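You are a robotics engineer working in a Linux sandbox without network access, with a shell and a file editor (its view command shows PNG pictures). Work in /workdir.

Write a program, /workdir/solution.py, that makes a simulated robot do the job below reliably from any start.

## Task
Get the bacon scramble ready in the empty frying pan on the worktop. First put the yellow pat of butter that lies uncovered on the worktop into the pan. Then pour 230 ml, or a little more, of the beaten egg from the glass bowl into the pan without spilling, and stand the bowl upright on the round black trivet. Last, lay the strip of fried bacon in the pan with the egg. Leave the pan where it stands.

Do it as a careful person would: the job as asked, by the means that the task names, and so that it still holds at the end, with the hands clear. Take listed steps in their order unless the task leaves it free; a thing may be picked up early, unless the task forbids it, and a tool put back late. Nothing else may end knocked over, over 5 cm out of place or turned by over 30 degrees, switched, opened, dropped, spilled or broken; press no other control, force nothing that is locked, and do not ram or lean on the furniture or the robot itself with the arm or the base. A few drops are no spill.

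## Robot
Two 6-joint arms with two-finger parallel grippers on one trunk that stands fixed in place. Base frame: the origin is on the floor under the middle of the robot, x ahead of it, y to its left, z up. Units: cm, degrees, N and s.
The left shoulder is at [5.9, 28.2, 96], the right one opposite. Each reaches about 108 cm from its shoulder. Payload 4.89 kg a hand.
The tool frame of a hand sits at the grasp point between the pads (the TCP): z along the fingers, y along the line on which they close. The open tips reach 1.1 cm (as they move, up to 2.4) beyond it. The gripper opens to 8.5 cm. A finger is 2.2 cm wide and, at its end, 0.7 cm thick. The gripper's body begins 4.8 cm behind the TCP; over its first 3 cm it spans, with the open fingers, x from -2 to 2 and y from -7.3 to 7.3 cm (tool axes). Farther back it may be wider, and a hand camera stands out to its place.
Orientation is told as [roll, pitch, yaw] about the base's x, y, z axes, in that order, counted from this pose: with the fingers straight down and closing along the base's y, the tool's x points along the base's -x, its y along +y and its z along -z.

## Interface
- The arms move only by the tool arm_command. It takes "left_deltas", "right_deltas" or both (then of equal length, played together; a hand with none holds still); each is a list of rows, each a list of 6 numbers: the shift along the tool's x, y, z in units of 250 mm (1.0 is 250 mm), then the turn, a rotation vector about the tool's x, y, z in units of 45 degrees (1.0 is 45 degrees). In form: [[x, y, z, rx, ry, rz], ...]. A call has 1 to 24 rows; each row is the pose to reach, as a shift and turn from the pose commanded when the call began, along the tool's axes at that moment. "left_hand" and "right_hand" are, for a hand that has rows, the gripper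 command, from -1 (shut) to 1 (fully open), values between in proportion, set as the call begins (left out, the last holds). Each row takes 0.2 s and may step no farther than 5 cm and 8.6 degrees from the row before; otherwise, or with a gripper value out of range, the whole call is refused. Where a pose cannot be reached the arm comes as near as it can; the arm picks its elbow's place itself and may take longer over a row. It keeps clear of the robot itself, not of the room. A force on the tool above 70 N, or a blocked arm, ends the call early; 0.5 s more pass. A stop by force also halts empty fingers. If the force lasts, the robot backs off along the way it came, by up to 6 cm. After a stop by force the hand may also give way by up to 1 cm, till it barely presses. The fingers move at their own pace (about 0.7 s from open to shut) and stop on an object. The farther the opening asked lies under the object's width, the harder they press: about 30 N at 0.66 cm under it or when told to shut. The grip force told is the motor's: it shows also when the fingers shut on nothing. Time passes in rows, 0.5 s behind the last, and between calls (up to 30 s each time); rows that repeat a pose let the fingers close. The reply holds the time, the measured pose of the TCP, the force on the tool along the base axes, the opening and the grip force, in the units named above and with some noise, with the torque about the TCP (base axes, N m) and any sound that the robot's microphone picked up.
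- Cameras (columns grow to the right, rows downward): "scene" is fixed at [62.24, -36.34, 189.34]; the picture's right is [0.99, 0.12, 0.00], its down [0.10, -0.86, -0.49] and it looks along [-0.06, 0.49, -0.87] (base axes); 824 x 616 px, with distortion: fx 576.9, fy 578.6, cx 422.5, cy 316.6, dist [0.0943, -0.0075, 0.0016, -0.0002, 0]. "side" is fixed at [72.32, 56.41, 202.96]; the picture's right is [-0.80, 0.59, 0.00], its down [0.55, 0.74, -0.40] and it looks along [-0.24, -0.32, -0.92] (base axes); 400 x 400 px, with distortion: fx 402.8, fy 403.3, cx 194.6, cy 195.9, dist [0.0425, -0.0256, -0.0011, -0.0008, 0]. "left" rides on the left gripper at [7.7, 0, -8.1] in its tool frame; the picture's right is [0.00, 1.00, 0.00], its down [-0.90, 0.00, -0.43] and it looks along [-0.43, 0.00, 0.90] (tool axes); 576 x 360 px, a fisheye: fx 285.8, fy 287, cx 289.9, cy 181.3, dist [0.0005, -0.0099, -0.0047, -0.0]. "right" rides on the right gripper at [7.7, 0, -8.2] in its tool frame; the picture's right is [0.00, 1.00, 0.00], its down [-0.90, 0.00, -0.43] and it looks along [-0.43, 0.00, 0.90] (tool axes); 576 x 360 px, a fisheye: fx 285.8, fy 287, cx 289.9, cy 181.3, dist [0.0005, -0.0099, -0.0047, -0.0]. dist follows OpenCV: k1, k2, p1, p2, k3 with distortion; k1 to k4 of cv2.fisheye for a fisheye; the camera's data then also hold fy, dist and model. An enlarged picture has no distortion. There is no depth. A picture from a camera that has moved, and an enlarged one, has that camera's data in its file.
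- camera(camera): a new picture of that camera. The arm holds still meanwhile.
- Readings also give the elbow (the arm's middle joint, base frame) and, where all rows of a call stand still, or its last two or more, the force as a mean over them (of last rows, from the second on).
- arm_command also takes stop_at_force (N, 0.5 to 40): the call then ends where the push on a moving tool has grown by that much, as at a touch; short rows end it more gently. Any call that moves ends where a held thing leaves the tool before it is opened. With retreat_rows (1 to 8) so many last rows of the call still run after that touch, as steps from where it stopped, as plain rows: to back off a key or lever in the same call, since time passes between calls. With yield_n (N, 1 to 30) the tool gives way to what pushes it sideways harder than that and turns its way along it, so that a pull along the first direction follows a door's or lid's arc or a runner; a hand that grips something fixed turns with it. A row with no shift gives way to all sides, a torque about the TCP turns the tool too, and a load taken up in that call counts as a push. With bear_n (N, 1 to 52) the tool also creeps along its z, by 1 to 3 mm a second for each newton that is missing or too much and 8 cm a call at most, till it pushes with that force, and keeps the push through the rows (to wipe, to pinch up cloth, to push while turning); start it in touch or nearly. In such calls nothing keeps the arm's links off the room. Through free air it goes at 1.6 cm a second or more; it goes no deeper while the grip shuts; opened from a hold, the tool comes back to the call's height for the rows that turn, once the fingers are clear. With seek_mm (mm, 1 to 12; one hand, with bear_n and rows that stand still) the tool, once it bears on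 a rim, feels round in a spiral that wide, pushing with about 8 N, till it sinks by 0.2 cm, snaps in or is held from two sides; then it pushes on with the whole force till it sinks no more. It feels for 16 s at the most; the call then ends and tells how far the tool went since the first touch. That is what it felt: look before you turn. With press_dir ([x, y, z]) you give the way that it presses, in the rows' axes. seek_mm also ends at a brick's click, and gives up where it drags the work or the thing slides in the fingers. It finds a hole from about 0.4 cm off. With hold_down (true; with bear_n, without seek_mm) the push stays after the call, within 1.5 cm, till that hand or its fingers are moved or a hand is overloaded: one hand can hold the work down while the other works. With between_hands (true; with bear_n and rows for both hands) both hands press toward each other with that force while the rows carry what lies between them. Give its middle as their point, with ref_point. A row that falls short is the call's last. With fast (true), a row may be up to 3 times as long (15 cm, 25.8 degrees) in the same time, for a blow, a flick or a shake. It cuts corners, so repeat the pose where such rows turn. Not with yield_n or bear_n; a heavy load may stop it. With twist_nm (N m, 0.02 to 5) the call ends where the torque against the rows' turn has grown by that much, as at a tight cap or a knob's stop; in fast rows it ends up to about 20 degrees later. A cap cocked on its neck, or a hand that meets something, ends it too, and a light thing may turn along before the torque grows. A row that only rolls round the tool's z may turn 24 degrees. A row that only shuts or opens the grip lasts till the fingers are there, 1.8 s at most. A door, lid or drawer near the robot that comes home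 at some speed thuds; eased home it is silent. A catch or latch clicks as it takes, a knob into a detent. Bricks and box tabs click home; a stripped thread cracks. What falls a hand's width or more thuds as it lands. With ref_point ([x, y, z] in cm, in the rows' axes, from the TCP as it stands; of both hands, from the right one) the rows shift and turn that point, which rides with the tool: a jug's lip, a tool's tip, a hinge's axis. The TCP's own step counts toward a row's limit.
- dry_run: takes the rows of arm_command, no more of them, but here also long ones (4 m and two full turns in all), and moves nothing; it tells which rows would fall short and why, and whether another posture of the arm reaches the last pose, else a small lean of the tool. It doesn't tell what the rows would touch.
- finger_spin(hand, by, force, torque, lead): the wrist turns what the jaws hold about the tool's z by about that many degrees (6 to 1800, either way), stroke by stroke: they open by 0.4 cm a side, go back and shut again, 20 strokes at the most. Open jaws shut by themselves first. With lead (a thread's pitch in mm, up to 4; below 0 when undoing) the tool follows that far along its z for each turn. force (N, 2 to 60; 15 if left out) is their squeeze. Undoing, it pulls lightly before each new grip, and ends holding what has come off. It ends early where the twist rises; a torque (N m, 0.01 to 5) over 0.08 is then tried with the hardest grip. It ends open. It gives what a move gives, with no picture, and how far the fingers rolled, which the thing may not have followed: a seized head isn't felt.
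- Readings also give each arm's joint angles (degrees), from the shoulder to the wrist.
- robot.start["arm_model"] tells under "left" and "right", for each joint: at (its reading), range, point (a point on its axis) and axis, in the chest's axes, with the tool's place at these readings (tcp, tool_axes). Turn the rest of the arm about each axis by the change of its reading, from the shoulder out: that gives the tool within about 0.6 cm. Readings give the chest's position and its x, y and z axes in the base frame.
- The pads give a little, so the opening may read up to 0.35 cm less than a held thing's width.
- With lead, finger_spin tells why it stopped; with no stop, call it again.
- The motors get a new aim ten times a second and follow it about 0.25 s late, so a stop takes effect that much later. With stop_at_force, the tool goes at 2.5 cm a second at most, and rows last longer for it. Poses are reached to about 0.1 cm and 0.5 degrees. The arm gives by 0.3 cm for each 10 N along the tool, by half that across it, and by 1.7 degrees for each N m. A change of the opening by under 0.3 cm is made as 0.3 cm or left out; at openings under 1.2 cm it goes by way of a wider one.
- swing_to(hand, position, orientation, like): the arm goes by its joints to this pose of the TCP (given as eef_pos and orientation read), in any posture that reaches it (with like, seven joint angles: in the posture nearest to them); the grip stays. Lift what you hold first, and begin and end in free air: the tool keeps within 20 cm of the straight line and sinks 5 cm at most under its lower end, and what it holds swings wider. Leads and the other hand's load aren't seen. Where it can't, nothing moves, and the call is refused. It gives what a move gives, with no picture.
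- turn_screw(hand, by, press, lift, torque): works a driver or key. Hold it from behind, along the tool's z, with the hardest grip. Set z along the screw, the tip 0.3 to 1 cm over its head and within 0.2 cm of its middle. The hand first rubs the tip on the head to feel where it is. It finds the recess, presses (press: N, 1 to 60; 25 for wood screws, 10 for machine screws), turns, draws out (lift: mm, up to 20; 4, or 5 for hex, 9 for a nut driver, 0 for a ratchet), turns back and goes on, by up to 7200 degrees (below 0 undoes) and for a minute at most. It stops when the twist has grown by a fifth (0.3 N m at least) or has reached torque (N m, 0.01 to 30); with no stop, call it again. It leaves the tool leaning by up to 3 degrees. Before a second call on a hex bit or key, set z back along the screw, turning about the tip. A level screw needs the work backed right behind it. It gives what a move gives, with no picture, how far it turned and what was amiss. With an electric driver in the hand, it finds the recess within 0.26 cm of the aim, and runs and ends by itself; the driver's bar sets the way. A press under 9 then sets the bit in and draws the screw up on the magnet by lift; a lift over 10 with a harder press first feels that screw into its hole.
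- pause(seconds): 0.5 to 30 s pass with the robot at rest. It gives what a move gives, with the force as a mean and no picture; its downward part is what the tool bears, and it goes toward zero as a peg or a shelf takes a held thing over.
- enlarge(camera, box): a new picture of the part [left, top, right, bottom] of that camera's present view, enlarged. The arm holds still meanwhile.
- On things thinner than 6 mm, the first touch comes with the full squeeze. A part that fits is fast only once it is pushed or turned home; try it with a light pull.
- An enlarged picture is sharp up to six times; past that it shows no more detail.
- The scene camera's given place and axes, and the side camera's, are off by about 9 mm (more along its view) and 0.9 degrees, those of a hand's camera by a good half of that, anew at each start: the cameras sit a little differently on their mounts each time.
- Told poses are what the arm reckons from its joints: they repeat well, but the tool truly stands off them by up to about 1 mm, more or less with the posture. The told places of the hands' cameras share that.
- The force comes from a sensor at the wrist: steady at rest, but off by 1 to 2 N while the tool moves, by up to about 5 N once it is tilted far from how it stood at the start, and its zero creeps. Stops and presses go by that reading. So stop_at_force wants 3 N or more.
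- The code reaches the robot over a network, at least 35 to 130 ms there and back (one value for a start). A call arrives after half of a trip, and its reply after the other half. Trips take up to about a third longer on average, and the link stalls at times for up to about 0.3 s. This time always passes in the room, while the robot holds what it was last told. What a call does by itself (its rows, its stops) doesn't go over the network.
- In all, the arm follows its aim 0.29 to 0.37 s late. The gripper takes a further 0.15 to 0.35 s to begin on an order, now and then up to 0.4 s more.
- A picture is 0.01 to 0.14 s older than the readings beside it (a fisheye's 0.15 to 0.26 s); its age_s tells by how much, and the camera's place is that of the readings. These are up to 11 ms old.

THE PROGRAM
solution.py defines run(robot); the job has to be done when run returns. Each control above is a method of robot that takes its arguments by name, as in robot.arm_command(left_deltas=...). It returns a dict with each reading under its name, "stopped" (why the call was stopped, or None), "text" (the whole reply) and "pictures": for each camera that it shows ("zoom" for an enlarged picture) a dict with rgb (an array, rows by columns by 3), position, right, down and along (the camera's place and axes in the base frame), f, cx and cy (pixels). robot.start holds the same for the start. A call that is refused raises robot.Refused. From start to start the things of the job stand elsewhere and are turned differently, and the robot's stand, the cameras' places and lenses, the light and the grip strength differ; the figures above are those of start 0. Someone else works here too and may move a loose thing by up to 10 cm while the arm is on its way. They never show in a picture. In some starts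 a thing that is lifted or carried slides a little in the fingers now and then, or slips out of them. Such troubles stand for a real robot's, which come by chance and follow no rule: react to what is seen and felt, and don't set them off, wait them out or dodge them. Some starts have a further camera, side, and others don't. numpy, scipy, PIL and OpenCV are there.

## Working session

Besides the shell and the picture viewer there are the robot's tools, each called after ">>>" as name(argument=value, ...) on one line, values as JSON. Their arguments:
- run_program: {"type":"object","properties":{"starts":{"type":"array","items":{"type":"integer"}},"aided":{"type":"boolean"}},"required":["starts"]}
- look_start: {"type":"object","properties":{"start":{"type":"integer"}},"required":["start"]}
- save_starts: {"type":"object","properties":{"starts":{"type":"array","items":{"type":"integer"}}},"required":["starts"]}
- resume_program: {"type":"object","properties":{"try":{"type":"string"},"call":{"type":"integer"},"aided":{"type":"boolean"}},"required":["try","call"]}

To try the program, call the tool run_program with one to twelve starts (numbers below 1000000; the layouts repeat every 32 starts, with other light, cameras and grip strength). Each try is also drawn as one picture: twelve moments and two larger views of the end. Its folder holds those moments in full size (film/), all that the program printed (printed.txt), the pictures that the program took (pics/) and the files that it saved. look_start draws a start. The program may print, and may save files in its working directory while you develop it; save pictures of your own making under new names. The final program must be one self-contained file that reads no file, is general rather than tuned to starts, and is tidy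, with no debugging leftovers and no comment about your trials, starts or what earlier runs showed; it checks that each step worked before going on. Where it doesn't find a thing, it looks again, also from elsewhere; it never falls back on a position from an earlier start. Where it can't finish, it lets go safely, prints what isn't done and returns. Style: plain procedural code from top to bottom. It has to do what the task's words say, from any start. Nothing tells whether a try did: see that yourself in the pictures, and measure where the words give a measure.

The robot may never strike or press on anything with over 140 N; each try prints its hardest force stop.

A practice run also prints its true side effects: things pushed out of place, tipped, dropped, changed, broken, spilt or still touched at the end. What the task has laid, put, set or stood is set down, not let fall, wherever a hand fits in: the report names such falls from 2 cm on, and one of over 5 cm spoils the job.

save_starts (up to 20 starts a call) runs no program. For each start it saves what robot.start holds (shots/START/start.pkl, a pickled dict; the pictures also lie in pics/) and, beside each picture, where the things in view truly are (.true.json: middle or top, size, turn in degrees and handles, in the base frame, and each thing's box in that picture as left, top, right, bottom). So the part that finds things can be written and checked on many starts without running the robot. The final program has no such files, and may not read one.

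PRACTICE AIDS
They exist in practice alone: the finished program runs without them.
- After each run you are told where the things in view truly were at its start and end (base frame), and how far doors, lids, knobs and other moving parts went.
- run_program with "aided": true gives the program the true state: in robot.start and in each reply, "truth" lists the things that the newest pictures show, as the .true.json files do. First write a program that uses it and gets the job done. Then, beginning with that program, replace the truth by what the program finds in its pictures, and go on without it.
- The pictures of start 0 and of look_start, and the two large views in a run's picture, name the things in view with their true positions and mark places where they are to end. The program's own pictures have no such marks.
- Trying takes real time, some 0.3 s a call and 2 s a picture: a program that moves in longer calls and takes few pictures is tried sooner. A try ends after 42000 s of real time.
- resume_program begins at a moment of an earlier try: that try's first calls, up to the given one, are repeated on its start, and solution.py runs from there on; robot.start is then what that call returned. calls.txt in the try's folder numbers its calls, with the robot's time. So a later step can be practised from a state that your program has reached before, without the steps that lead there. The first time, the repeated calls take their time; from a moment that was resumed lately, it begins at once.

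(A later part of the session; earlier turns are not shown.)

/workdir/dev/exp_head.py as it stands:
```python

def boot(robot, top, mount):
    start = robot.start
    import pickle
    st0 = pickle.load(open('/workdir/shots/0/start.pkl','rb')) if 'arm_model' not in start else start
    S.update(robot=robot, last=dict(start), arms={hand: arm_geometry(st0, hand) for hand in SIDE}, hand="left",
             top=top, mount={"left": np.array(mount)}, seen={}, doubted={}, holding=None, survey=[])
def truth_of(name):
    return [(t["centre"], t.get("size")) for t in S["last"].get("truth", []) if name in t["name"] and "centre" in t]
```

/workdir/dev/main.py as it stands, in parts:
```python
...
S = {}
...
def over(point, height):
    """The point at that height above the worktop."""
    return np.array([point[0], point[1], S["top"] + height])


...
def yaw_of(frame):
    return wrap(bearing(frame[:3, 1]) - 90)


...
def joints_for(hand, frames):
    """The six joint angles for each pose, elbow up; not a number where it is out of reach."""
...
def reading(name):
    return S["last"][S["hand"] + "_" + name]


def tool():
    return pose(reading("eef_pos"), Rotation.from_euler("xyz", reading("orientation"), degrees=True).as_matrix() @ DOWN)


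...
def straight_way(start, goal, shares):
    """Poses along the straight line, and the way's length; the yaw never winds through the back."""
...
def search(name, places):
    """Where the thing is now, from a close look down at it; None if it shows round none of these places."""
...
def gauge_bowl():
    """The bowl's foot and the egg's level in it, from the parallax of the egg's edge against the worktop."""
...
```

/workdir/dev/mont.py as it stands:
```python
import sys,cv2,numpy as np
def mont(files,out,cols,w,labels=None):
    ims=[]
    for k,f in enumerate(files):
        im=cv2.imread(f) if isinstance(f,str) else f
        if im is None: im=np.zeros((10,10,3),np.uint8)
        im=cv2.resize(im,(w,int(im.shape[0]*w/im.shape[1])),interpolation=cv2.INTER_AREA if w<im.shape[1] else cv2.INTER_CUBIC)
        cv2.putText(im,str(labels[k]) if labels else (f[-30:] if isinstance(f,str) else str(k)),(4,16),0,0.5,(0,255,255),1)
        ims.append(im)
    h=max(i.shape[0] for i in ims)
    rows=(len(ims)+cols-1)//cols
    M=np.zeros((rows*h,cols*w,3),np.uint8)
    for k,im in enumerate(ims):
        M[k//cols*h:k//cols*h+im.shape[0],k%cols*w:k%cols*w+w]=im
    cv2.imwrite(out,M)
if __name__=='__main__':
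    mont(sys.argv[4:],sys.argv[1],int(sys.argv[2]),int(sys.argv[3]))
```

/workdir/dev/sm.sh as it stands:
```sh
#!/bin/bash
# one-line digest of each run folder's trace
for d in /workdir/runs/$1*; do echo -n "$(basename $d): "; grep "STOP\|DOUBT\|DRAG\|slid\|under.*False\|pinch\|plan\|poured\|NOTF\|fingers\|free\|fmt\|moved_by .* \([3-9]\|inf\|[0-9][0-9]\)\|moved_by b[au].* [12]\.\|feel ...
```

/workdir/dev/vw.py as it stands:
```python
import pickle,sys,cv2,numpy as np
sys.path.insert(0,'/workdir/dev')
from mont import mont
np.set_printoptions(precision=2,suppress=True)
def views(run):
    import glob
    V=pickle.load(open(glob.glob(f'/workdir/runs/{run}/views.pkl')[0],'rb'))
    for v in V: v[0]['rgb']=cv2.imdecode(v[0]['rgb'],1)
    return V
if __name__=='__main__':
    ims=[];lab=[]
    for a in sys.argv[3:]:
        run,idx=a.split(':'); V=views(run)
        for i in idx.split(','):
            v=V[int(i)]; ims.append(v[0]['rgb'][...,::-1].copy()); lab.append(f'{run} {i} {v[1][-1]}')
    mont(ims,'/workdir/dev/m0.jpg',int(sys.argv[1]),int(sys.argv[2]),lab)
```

```bash
cd /workdir
dev/sm.sh 021 | sed "s/plan ('left', -70, -70)/P/g; s/poured True tilt [0-9.]*/T/g; s/[0-9]* in fingers [A-Za-z]* #[0-9]*;//g; s/021_start//; s/pinch b\(.\)[a-z]* True/\1/g"; sed -n '/plan/,$p' runs/021_start28/trace.txt | cut -c1-120; tail -7 runs/021_start18/trace.txt | cut -c1-100;  python dev/vw.py 3 420 021_start16:12,13 021_start18:46,47,48 021_start28:-2
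```

```text
16: 197 u 3.33 2.4; 323 NOTFOUND butter; 
18: 98 u 3.17 2.4; 150 P; 212 T; 264 P; 317 STOP None None [ 41.59 -31.41 105.01] off 1.1 w 8.52; 320 STOP None None [ 41.6 -31.4 105.01] off 50.41 w 8.52; 327 STOP None None [ 56.46 -29.08 112.08] off 22. w 8.52; 329 STOP None None [ 56.46 -29.09 112.07] off 23.05 w 8.52; 331 STOP None None [ 56.46 -29.09 112.07] off 44.1 w 8.52; 336 STOP None None [ 52.64 -28.76 110.58] off 3.14 w 8.52; 339 STOP None None [ 51.21 -30.59 109.45] off 4.2 w 8.52; 342 STOP None None [ 51.21 -30.59 109.45] off 7.45 w 8.52; 345 STOP None None [ 51.21 -30.59 109.45] off 10.63 w 8.52; 347 STOP None None [ 51.21 -30.59 109.45] off 10.82 w 8.52; 350 STOP None None [ 51.21 -30.6 109.45] off 8.26 w 8.52; 352 STOP None None [ 51.21 -30.59 109.45] off 6.76 w 8.52; 355 STOP None None [ 51.21 -30.59 109.45] off 9.72 w 8.52; 358 STOP None None [ 51.21 -30.6 109.45] off 12.67 w 8.52; 360 STOP None None [ 51.21 -30.59 109.45] off 6.56 w 8.52; 362 STOP None None [ 51.21 -30.59 109.45] off 6.44 w 8.52; 365 STOP None None [ 51.21 -30.59 109.45] off 9.74 w 8.52; 368 STOP None None [ 51.21 -30.59 109.45] off 13.85 w 8.52; 370 STOP None None [ 51.21 -30.59 109.45] off 5.19 w 8.52; 372 STOP None None [ 51.21 -30.59 109.45] off 6.13 w 8.52; 375 STOP None None [ 51.21 -30.59 109.45] off 46.73 w 8.52; 
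19: 147 u 3.32 2.7; 200 P; 221 slid 0.55 #26; 236 slid 0.55 #28; 242 slid 0.55 #29; 249 slid 1.15 #30; 251 slid 1.15 #31; 253 slid 1.15 #32; 260 T; 321 plan ('right', 0, 0); 355 slid 0.7 #45; 360 slid 0.7 #46; 364 slid 0.7 #48; 493 a 2.89 2.8;   
20: 115 u 3.28 2.4; 166 P; 227 T; 275 P; 337 STOP None None [ 42.33 -15.81 104.15] off 2.46 w 8.51; 429 a 2.84 2.;   
21: 122 u 3.04 3.1; 175 P; 238 T; 284 P; 335 STOP None None [ 40.36 -23.12 104.84] off 1.37 w 8.51; 343 STOP None None [ 43.34 -30.28 104.83] off 10.4 w 8.51; 431 a 2.88 1.6;   
22: 150 u 3.31 2.2; 201 P; 238 slid -0.4 #27; 264 T; 320 plan ('right', 0, 0); 498 a 2.88 1.8;   
23: 103 u 3.33 1.5; 155 P; 219 T; 274 P; 462 a 2.89 2.1;   
25: 156 u 3.31 1.5; 210 P; 274 T; 339 P; 367 slid 0.5 #44; 373 slid 0.5 #45; 378 slid 0.5 #47; 515 a 2.89 1.5;   
26: 104 u 3.33 2.3; 157 plan ('left', -50, -70); 222 T; 272 plan ('left', -50, -70); 335 STOP None None [ 42.21 -16.89 104.1 ] off 2.51 w 8.51; 430 a 2.88 2.8;   
27: 164 u 3.27 1.9; 219 P; 235 slid 1.45 #24; 237 slid 1.45 #25; 240 slid 1.45 #26; 243 slid 1.45 #27; 251 poured False tilt 53.47; 282 P; 328 slid 0.4 #39; 335 slid 0.4 #40; 338 slid 0.4 #41; 341 slid 0.4 #42; 349 T; 407 P; 584 a 2.88 2.7;   
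28: 124 u 3.32 2.8; 177 P; 196 STOP bowl 11 left the tool; [ 61.69 44.22 103.84] off 8.85 w 0.; 200 poured False tilt 59.02; 230 plan None; 
30: 116 u 3.31 2.2; 168 P; 189 slid 0.65 #22; 205 slid 0.65 #24; 211 slid 1.2 #25; 217 slid 1.2 #26; 220 slid 1.2 #27; 222 slid 1.2 #28; 230 T; 282 P; 495 a 2.87 2.;   
177 plan ('left', -70, -70)
182 there bowl True #18
196 STOP bowl stopped in row 11 (left hand): the held thing left the tool; [ 61.69  44.22 103.84] off 8.85 w 0.
200 poured False tilt 59.02
211 find bowl [63.7  37.79] s 0.98 a 0 err  #21
219 gauge [63.75 37.7  91.32] 3.36 387 err 
230 find pan [63. 40.] s 0.44 a 0 err  #25
230 plan None
362 STOP None None [ 51.21 -30.59 109.45] off 6.44 w 8.52
365 STOP None None [ 51.21 -30.59 109.45] off 9.74 w 8.52
366 find bowl [ 46.88 -29.09] s 0.87 a 41 err  #60
368 STOP None None [ 51.21 -30.59 109.45] off 13.85 w 8.52
370 STOP None None [ 51.21 -30.59 109.45] off 5.19 w 8.52
372 STOP None None [ 51.21 -30.59 109.45] off 6.13 w 8.52
375 STOP None None [ 51.21 -30.59 109.45] off 46.73 w 8.52
```

View /workdir/dev/m0.jpg

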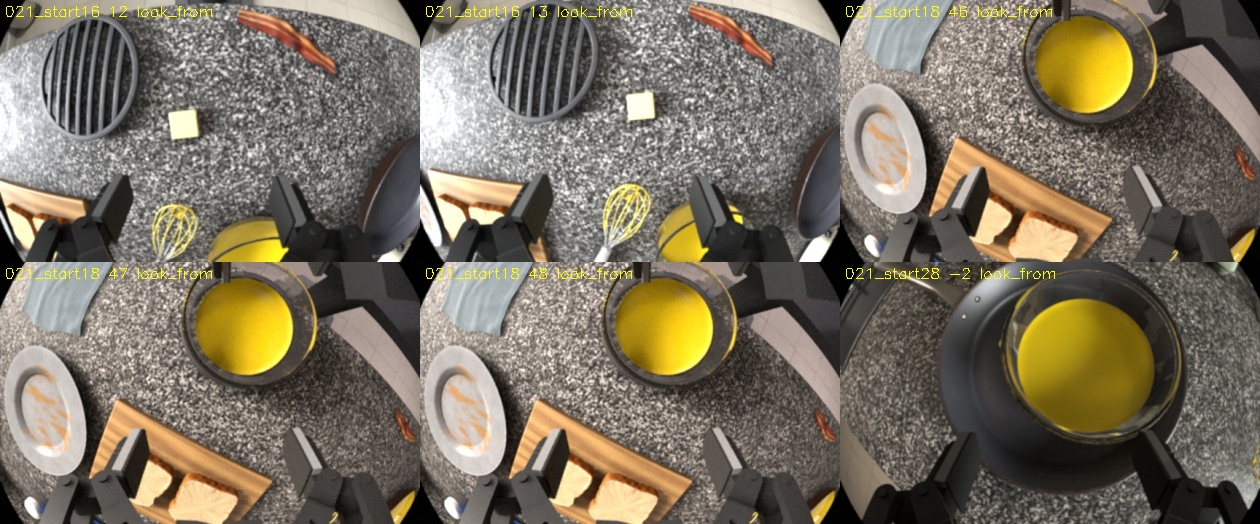

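```bash
cd /workdir; awk '$2>305 && $2<322' runs/021_start18/calls.txt | tr '\n' ';'; grep -B3 -m1 STOP runs/021_start18/trace.txt | cut -c1-100
cat > dev/mk.py <<'E'
# mk.py RUN : builds solution.py = main + exp_head + /tmp/e.py (TOP, MOUNT filled from the run's trace) + hook
import re,sys
l=open(f'/workdir/runs/{sys.argv[1]}/trace.txt').readline(); m=re.search(r'\[(.*)\] (\S+)',l)
e=open('/tmp/e.py').read().replace('TOP_',m[2]).replace('MOUNT_',str([float(x) for x in m[1].split()]))
open('/workdir/solution.py','w').write(open('/workdir/dev/main.py').read()+open('/workdir/dev/exp_head.py').read()+e+open('/workdir/dev/hook.py').read())
E
cat > /tmp/e.py <<'E'
def run(robot):
    boot(robot, TOP_, MOUNT_)
    S["seen"].update(trivet={"at":over((46.1,-30.1),1.8)}, bowl={"at":over((46.1,-30.1),3)})
    global follow
    f0=follow; n=[0]
    def follow(fr, opening=None, **k):
        r=f0(fr,opening,**k)
        if straight_way(tool(),fr[-1],[])[1]>1:
            print(np.round(fr[-1][:3,3],1), round(yaw_of(fr[-1])), np.round(joints_for(S["hand"],fr[-1][None])[0]), reading("joint angles"), S["last"]["right_eef_pos"])
            print([l[:330] for l in S["last"]["text"].split("\n") if not l.startswith(("left_","right_","chest","time"))])
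            n[0]+=1
            if n[0]>=4: raise RuntimeError("x")
        return r
    try: gauge_bowl()
    except RuntimeError: pass
E
python dev/mk.py 021_start18; python dev/vw.py 4 330 021_start16:9,10,11,14,17,18,19,20; sed -n '/find pan/,$p' runs/021_start16/trace.txt | cut -c1-80
```

```text
182 305.3 s arm_command;183 307.6 s arm_command;184 308.9 s arm_command;185 313.4 s arm_command;186 317.3 s arm_command;187 318.4 s pause;188 318.5 s camera;189 319.5 s arm_command;277 there bowl True #37
298 under trivet True #42
304 feel True 98.23 -5.6
317 STOP None None [ 41.59 -31.41 105.01] off 1.1 w 8.52
62 find pan [71.62 35.88] s 0.72 a 0 err  #7
114 calib right [-0.63  0.07 -0.07 -0.03  0.19 -0.11] 91.
131 find butter [58.03 -5.  ] s 0.76 a -84 err  #22
148 there butter True #23
152 feel True 93.2 0.8
197 pinch butter True 3.33 2.4
207 under pan True #24
211 feel False 93.88 0.6
218 find pan [71.5  35.88] s 0.71 a 0 err  #25
323 NOTFOUND butter
```

View /workdir/dev/m0.jpg

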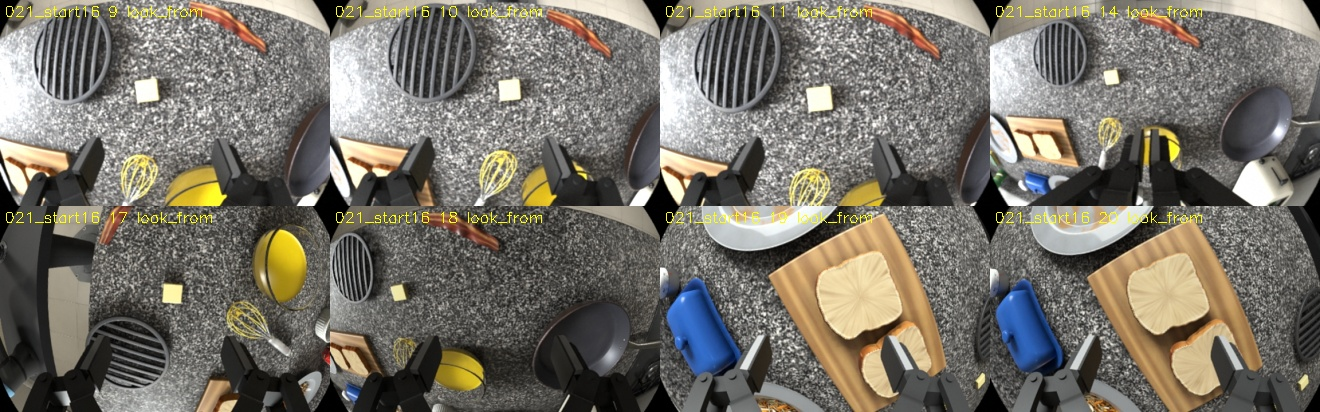

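```bash
cd /workdir; wc -l dev/main.py; sed -n 1,330p dev/main.py
```

```text
1105 dev/main.py
"""Bacon scramble: butter into the pan, egg poured in, bowl onto the trivet, bacon into the pan.

Lengths are in cm, angles in degrees and volumes in ml. A pose is a 4x4 frame in the base frame.
"""
import cv2
import numpy as np
from scipy import ndimage, optimize, signal
from scipy.spatial.transform import Rotation

EGG_WANTED = 230
EGG_ENOUGH, EGG_AIM = EGG_WANTED + 7, EGG_WANTED + 20

PAN_RADIUS, PAN_HEIGHT, PAN_FLOOR = 13.1, 4.8, 0.4
TRIVET_RADIUS, TRIVET_HEIGHT = 9.0, 1.8
RIMS = {"pan": (PAN_RADIUS - 0.45, PAN_RADIUS + 0.05, PAN_HEIGHT), "trivet": (TRIVET_RADIUS - 1.0, TRIVET_RADIUS + 0.1, TRIVET_HEIGHT)}
BUTTER, BACON = (3.3, 3.3, 1.4), (15.6, 3.4, 0.6)
BOWL_RADIUS, BOWL_HEIGHT = 7.7, 7.5
BOWL_LEVELS = np.array([0.55, 0.70, 1.25, 1.79, 2.55, 3.20, 3.95, 7.5])
BOWL_RADII = np.array([5.9, 6.01, 6.32, 6.61, 6.93, 7.05, 7.12, 7.3])
BOWL_OUTSIDE = np.array([[4.8, 0, 0], [6.2, 0, 0.5], [7.0, 0, 1.7], [7.5, 0, 3.2], [7.5, 0, 7.5]])
EGG_HEAD = 0.65  # how far the thick egg stands over the lip when it stops running

WORKTOP_MIDDLE, WORKTOP_HALF = (64, 5), (34, 62)
CAMERA_IN_TOOL, CAMERA_LEAN = np.array([7.7, 0.0, -8.1]), 25.5
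DOWN = np.diag([-1.0, 1.0, -1.0])
UP = np.array([0.0, 0.0, 1.0])
SIDE = {"left": 1.0, "right": -1.0}
S = {}


# ---------------------------------------------------------------- geometry

def turn(vector):
    return Rotation.from_rotvec(np.asarray(vector, float), degrees=True).as_matrix()


def turn_vector(matrix):
    return Rotation.from_matrix(matrix).as_rotvec(degrees=True)


def heading(angle):
    return np.array([np.cos(np.radians(angle)), np.sin(np.radians(angle)), 0.0])


def bearing(vector):
    return float(np.degrees(np.arctan2(vector[1], vector[0])))


def wrap(angle):
    return (angle + 180.0) % 360.0 - 180.0


def apart(first, second):
    return float(np.hypot(first[0] - second[0], first[1] - second[1]))


def over(point, height):
    """The point at that height above the worktop."""
    return np.array([point[0], point[1], S["top"] + height])


def pose(position, axes):
    frame = np.eye(4)
    frame[:3, :3] = axes
    frame[:3, 3] = position
    return frame


def shifted(frame, offset):
    return pose(frame[:3, 3] + offset, frame[:3, :3])


def placed(frame, points):
    return np.asarray(points) @ frame[:3, :3].T + frame[:3, 3]


def down_pose(position, yaw=0.0, pitch=0.0):
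    return pose(position, turn(UP * yaw) @ turn([0, pitch, 0]) @ DOWN)


def yaw_of(frame):
    return wrap(bearing(frame[:3, 1]) - 90)


def ring(centre, radii, angles):
    outward = np.stack([np.cos(np.radians(angles)), np.sin(np.radians(angles)), 0 * angles], -1)
    return np.asarray(centre) + outward[:, None] * np.atleast_1d(radii)[None, :, None]


# ---------------------------------------------------------------- arms

def arm_geometry(start, hand):
    model = start["arm_model"][hand]
    points = np.array(model["point"]) + start["chest position"]
    tcp = np.array(model["tcp"]) + start["chest position"]
    across, spoke = np.array(model["axis"][1]), np.array(model["axis"][5]) * SIDE[hand]
    upper, fore = (np.linalg.norm(np.cross(points[b] - points[a], across)) for a, b in ((1, 3), (3, 4)))
    wrist = points[5] + spoke * ((tcp - points[5]) @ spoke)
    return {"base": points[0], "upper": upper, "fore": fore, "offset": (wrist - points[0]) @ across,
            "spoke": np.linalg.norm(wrist - points[5]), "hand": np.linalg.norm(tcp - wrist),
            "range": np.array(model["range"])[[0, 1, 3, 4, 5, 6]]}


def joints_for(hand, frames):
    """The six joint angles for each pose, elbow up; not a number where it is out of reach."""
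    arm, side = S["arms"][hand], SIDE[hand]
    x_axis, z_axis = frames[:, :3, 0], frames[:, :3, 2]
    wrist = frames[:, :3, 3] - arm["hand"] * z_axis - arm["base"]
    with np.errstate(invalid="ignore"):
        swing = np.arctan2(wrist[:, 1], wrist[:, 0]) - np.arcsin(arm["offset"] / np.hypot(wrist[:, 0], wrist[:, 1]))
        out = np.stack([np.cos(swing), np.sin(swing), 0 * swing], -1)
        across = np.cross(UP, out)
        spoke = np.cross(z_axis, across)
        spoke /= np.linalg.norm(spoke, axis=1, keepdims=True)
        end = wrist - arm["spoke"] * spoke
        reach, rise = (end * out).sum(1), end[:, 2]
        upper, fore = arm["upper"], arm["fore"]
        elbow = np.arccos((reach ** 2 + rise ** 2 - upper ** 2 - fore ** 2) / (2 * upper * fore))
        shoulder = np.arctan2(reach, rise) - np.arctan2(fore * np.sin(elbow), upper + fore * np.cos(elbow))
        dip = np.arctan2(-spoke[:, 2], (spoke * out).sum(1))
        lean = np.arcsin((z_axis * across).sum(1))
        roll = np.arctan2((np.cross(-spoke, x_axis) * z_axis).sum(1), (-spoke * x_axis).sum(1))
    return np.degrees(np.stack([-side * swing, shoulder, elbow, shoulder + elbow - dip, np.pi / 2 + side * lean, -side * roll], -1))


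def reachable(hand, frames):
    """Whether the arm holds all these poses with joint room to spare and its wrist below the wall cupboard."""
    frames = np.array(frames)
    arm, joints = S["arms"][hand], joints_for(hand, frames)
    twist = np.array([yaw_of(frame) for frame in frames]) + SIDE[hand] * joints[:, 0]
    wrist = frames[:, :3, 3] - arm["hand"] * frames[:, :3, 2]
    return bool(np.all((joints > arm["range"][:, 0] + 5) & (joints < arm["range"][:, 1] - 5))
                and np.all(joints[:, 2] > 20) and np.all(np.abs(twist) < 168)
                and np.all((wrist[:, 0] < 66) | (wrist[:, 2] < S["top"] + 45)))


def call(control, **arguments):
    reply = getattr(S["robot"], control)(**arguments)
    S["last"].update(reply)
    return reply


def reading(name):
    return S["last"][S["hand"] + "_" + name]


def tool():
    return pose(reading("eef_pos"), Rotation.from_euler("xyz", reading("orientation"), degrees=True).as_matrix() @ DOWN)


def follow(frames, opening=None, **options):
    """Plays one row per pose; tells whether the call ran to its end."""
    steps = [np.linalg.inv(tool()) @ frame for frame in frames]
    options[S["hand"] + "_deltas"] = [np.append(step[:3, 3] / 25, turn_vector(step[:3, :3]) / 45).tolist() for step in steps]
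    if opening is not None:
        options[S["hand"] + "_hand"] = float(np.clip(opening / 4.25 - 1, -1, 1))
    return not call("arm_command", **options)["stopped"]


def set_fingers(opening):
    follow([tool()], opening)


def straight_way(start, goal, shares):
    """Poses along the straight line, and the way's length; the yaw never winds through the back."""
    first, last = yaw_of(start), yaw_of(goal)
    level = turn(-UP * first) @ start[:3, :3]
    lean = turn_vector(turn(-UP * last) @ goal[:3, :3] @ level.T)
    shift = goal[:3, 3] - start[:3, 3]
    frames = [pose(start[:3, 3] + s * shift, turn(UP * (first + s * (last - first))) @ turn(s * lean) @ level) for s in shares]
    return frames, max(np.linalg.norm(shift), (abs(last - first) + np.linalg.norm(lean)) / 1.7)


def move(goal, pace=3.0, opening=None, **options):
    """Eases to the pose at that mean pace per row; tells whether it got there without a stop."""
    size = straight_way(tool(), goal, [])[1]
    legs = max(1, int(np.ceil(size / pace / 23)))
    share = np.linspace(0, 1, int(np.clip(np.ceil(size / legs / pace + 0.5), 2, 24)) + 1)[1:]
    for target in straight_way(tool(), goal, np.arange(1, legs + 1) / legs)[0]:
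        ran = follow(straight_way(tool(), target, share * share * (3 - 2 * share))[0], opening, **options)
        if not ran or straight_way(tool(), target, [])[1] > 2.0:
            return False
    return True


def travel(goal, opening):
    """Takes the empty hand to the pose, by way of a place nearer to the arm's base if the straight way is out of reach."""
    start, shares = tool(), np.linspace(0.1, 0.9, 9)
    middle = straight_way(start, goal, [0.5])[0][0]
    inward = heading(bearing(S["arms"][S["hand"]]["base"] - middle[:3, 3]))
    for bend in (0, 5, 10, 16):
        via = shifted(middle, inward * bend)
        if reachable(S["hand"], straight_way(start, via, shares)[0] + straight_way(via, goal, shares)[0]):
            if bend:
                move(via, opening=opening)
            break
    return move(goal, opening=opening)


def feel_down(depth, force=4):
    """Lowers the hand slowly by up to that much; tells whether it touched."""
    return not move(shifted(tool(), -UP * depth), pace=0.2, stop_at_force=force)


def rise(height=14.0):
    if tool()[2, 3] < S["top"] + height - 1:
        move(pose(over(tool()[:3, 3], height), tool()[:3, :3]), pace=2.0)


def park():
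    rise()
    travel(down_pose(over((25, 66 * SIDE[S["hand"]]), 34)), 8.5)


def use(hand):
    """Makes this the working hand, with the other one out of the way and the camera calibrated."""
    if hand != S["hand"]:
        park()
        S["hand"] = hand
    if hand not in S["mount"]:
        calibrate()


# ---------------------------------------------------------------- cameras

def camera_axes(view):
    return np.array([view["right"], view["down"], view["along"]]).T


def project(view, points):
    local = (np.asarray(points, float) - view["position"]) @ camera_axes(view)
    k = view.get("dist", np.zeros(5))
    if view.get("model") == "fisheye":
        radius = np.hypot(local[..., 0], local[..., 1]) + 1e-9
        angle = np.arctan2(radius, local[..., 2])
        square = np.minimum(angle, 1.4) ** 2
        scale = angle * (1 + square * (k[0] + square * (k[1] + square * (k[2] + square * k[3])))) / radius
        u, v = local[..., 0] * scale, local[..., 1] * scale
    else:
        depth = np.maximum(local[..., 2], 1e-3)
        x, y = local[..., 0] / depth, local[..., 1] / depth
        square = np.minimum(x * x + y * y, 1.5)
        scale = 1 + square * (k[0] + square * (k[1] + square * k[4]))
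        u = x * scale + 2 * k[2] * x * y + k[3] * (square + 2 * x * x)
        v = y * scale + 2 * k[3] * x * y + k[2] * (square + 2 * y * y)
    return np.stack([view["f"] * u + view["cx"], view.get("fy", view["f"]) * v + view["cy"]], -1)


def sample(view, image, points):
    pixels = project(view, points).astype(np.float32)
    return cv2.remap(image, pixels[..., 0], pixels[..., 1], cv2.INTER_LINEAR, borderValue=0)


def on_level(view, directions, height):
    """Where rays, given in the camera's axes, meet that height."""
    directions = directions @ camera_axes(view).T
    return view["position"] + directions * (height - view["position"][2]) / directions[:, 2:]


def rays_to(view, points):
    return (points - view["position"]) @ camera_axes(view)


def remounted(view, mount):
    axes = camera_axes(view)
    right, down, along = (axes @ turn(mount[:3])).T
    return {**view, "position": view["position"] + axes @ mount[3:], "right": right, "down": down, "along": along}


def look():
    call("pause", seconds=0.5)
    picture = call("camera", camera=S["hand"])["pictures"][S["hand"]]
    return remounted(picture, S["mount"].get(S["hand"], np.zeros(6)))


def camera_pose(eye, yaw, pitch):
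    frame = down_pose(eye, yaw, pitch)
    return shifted(frame, -frame[:3, :3] @ CAMERA_IN_TOOL)


def looking_pose(eye, target, yaw):
    """The tool's pose that shows the target a little above the picture's middle, clear of the fingers."""
    ahead = np.degrees(np.arctan2((target - eye) @ heading(yaw), eye[2] - target[2]))
    return camera_pose(eye, yaw, CAMERA_LEAN - 8 - ahead)


def look_down_at(target, height, offsets=((0, 0, 0),), yaws=(0,)):
    """Pictures from above the target, as nearly overhead as an arm can get."""
    for back in (0, 4, 8, 13, 20):
        for hand in sorted(SIDE, key=lambda name: name != S["hand"]):
            eye = over(target, height) + back * heading(bearing(S["arms"][hand]["base"] - target))
            for yaw in (*yaws, -60 * SIDE[hand], 60 * SIDE[hand]):
                frames = [looking_pose(eye + offset, target, yaw) for offset in offsets]
                if reachable(hand, frames):
                    use(hand)
                    rise()
                    return [look_from(frame) for frame in frames]
    return []


def look_from(frame, opening=8.5):
    travel(frame, opening)
    return look()


def blur(image, sigma):
    return cv2.GaussianBlur(image, (0, 0), sigma)


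def level_grid(centre, half, step, height):
    ticks = [middle + np.arange(-size, size + step / 2, step) for middle, size in zip(centre, np.broadcast_to(half, 2))]
    x, y = np.meshgrid(*ticks, indexing="ij")
    return np.stack([x, y, np.full_like(x, height)], -1)


def robust_fit(misfit, guess, scale):
    guess = optimize.least_squares(misfit, guess, loss="soft_l1", f_scale=2 * scale).x
    return optimize.least_squares(misfit, guess, loss="cauchy", f_scale=scale)


# ---------------------------------------------------------------- calibration on the worktop's grain

def grain_matches(first, second, search):
    """Rows and columns of patches of the first map, and of the same patches in the second."""
    size, found = 18, []
    reach = size + search
    for row in range(reach, first.shape[0] - reach, 24):
        for column in range(reach, first.shape[1] - reach, 24):
            patch = first[row - size:row + size + 1, column - size:column + size + 1]
            if min(patch[:size].std(), patch[size:].std(), patch[:, :size].std(), patch[:, size:].std()) < 3:
```

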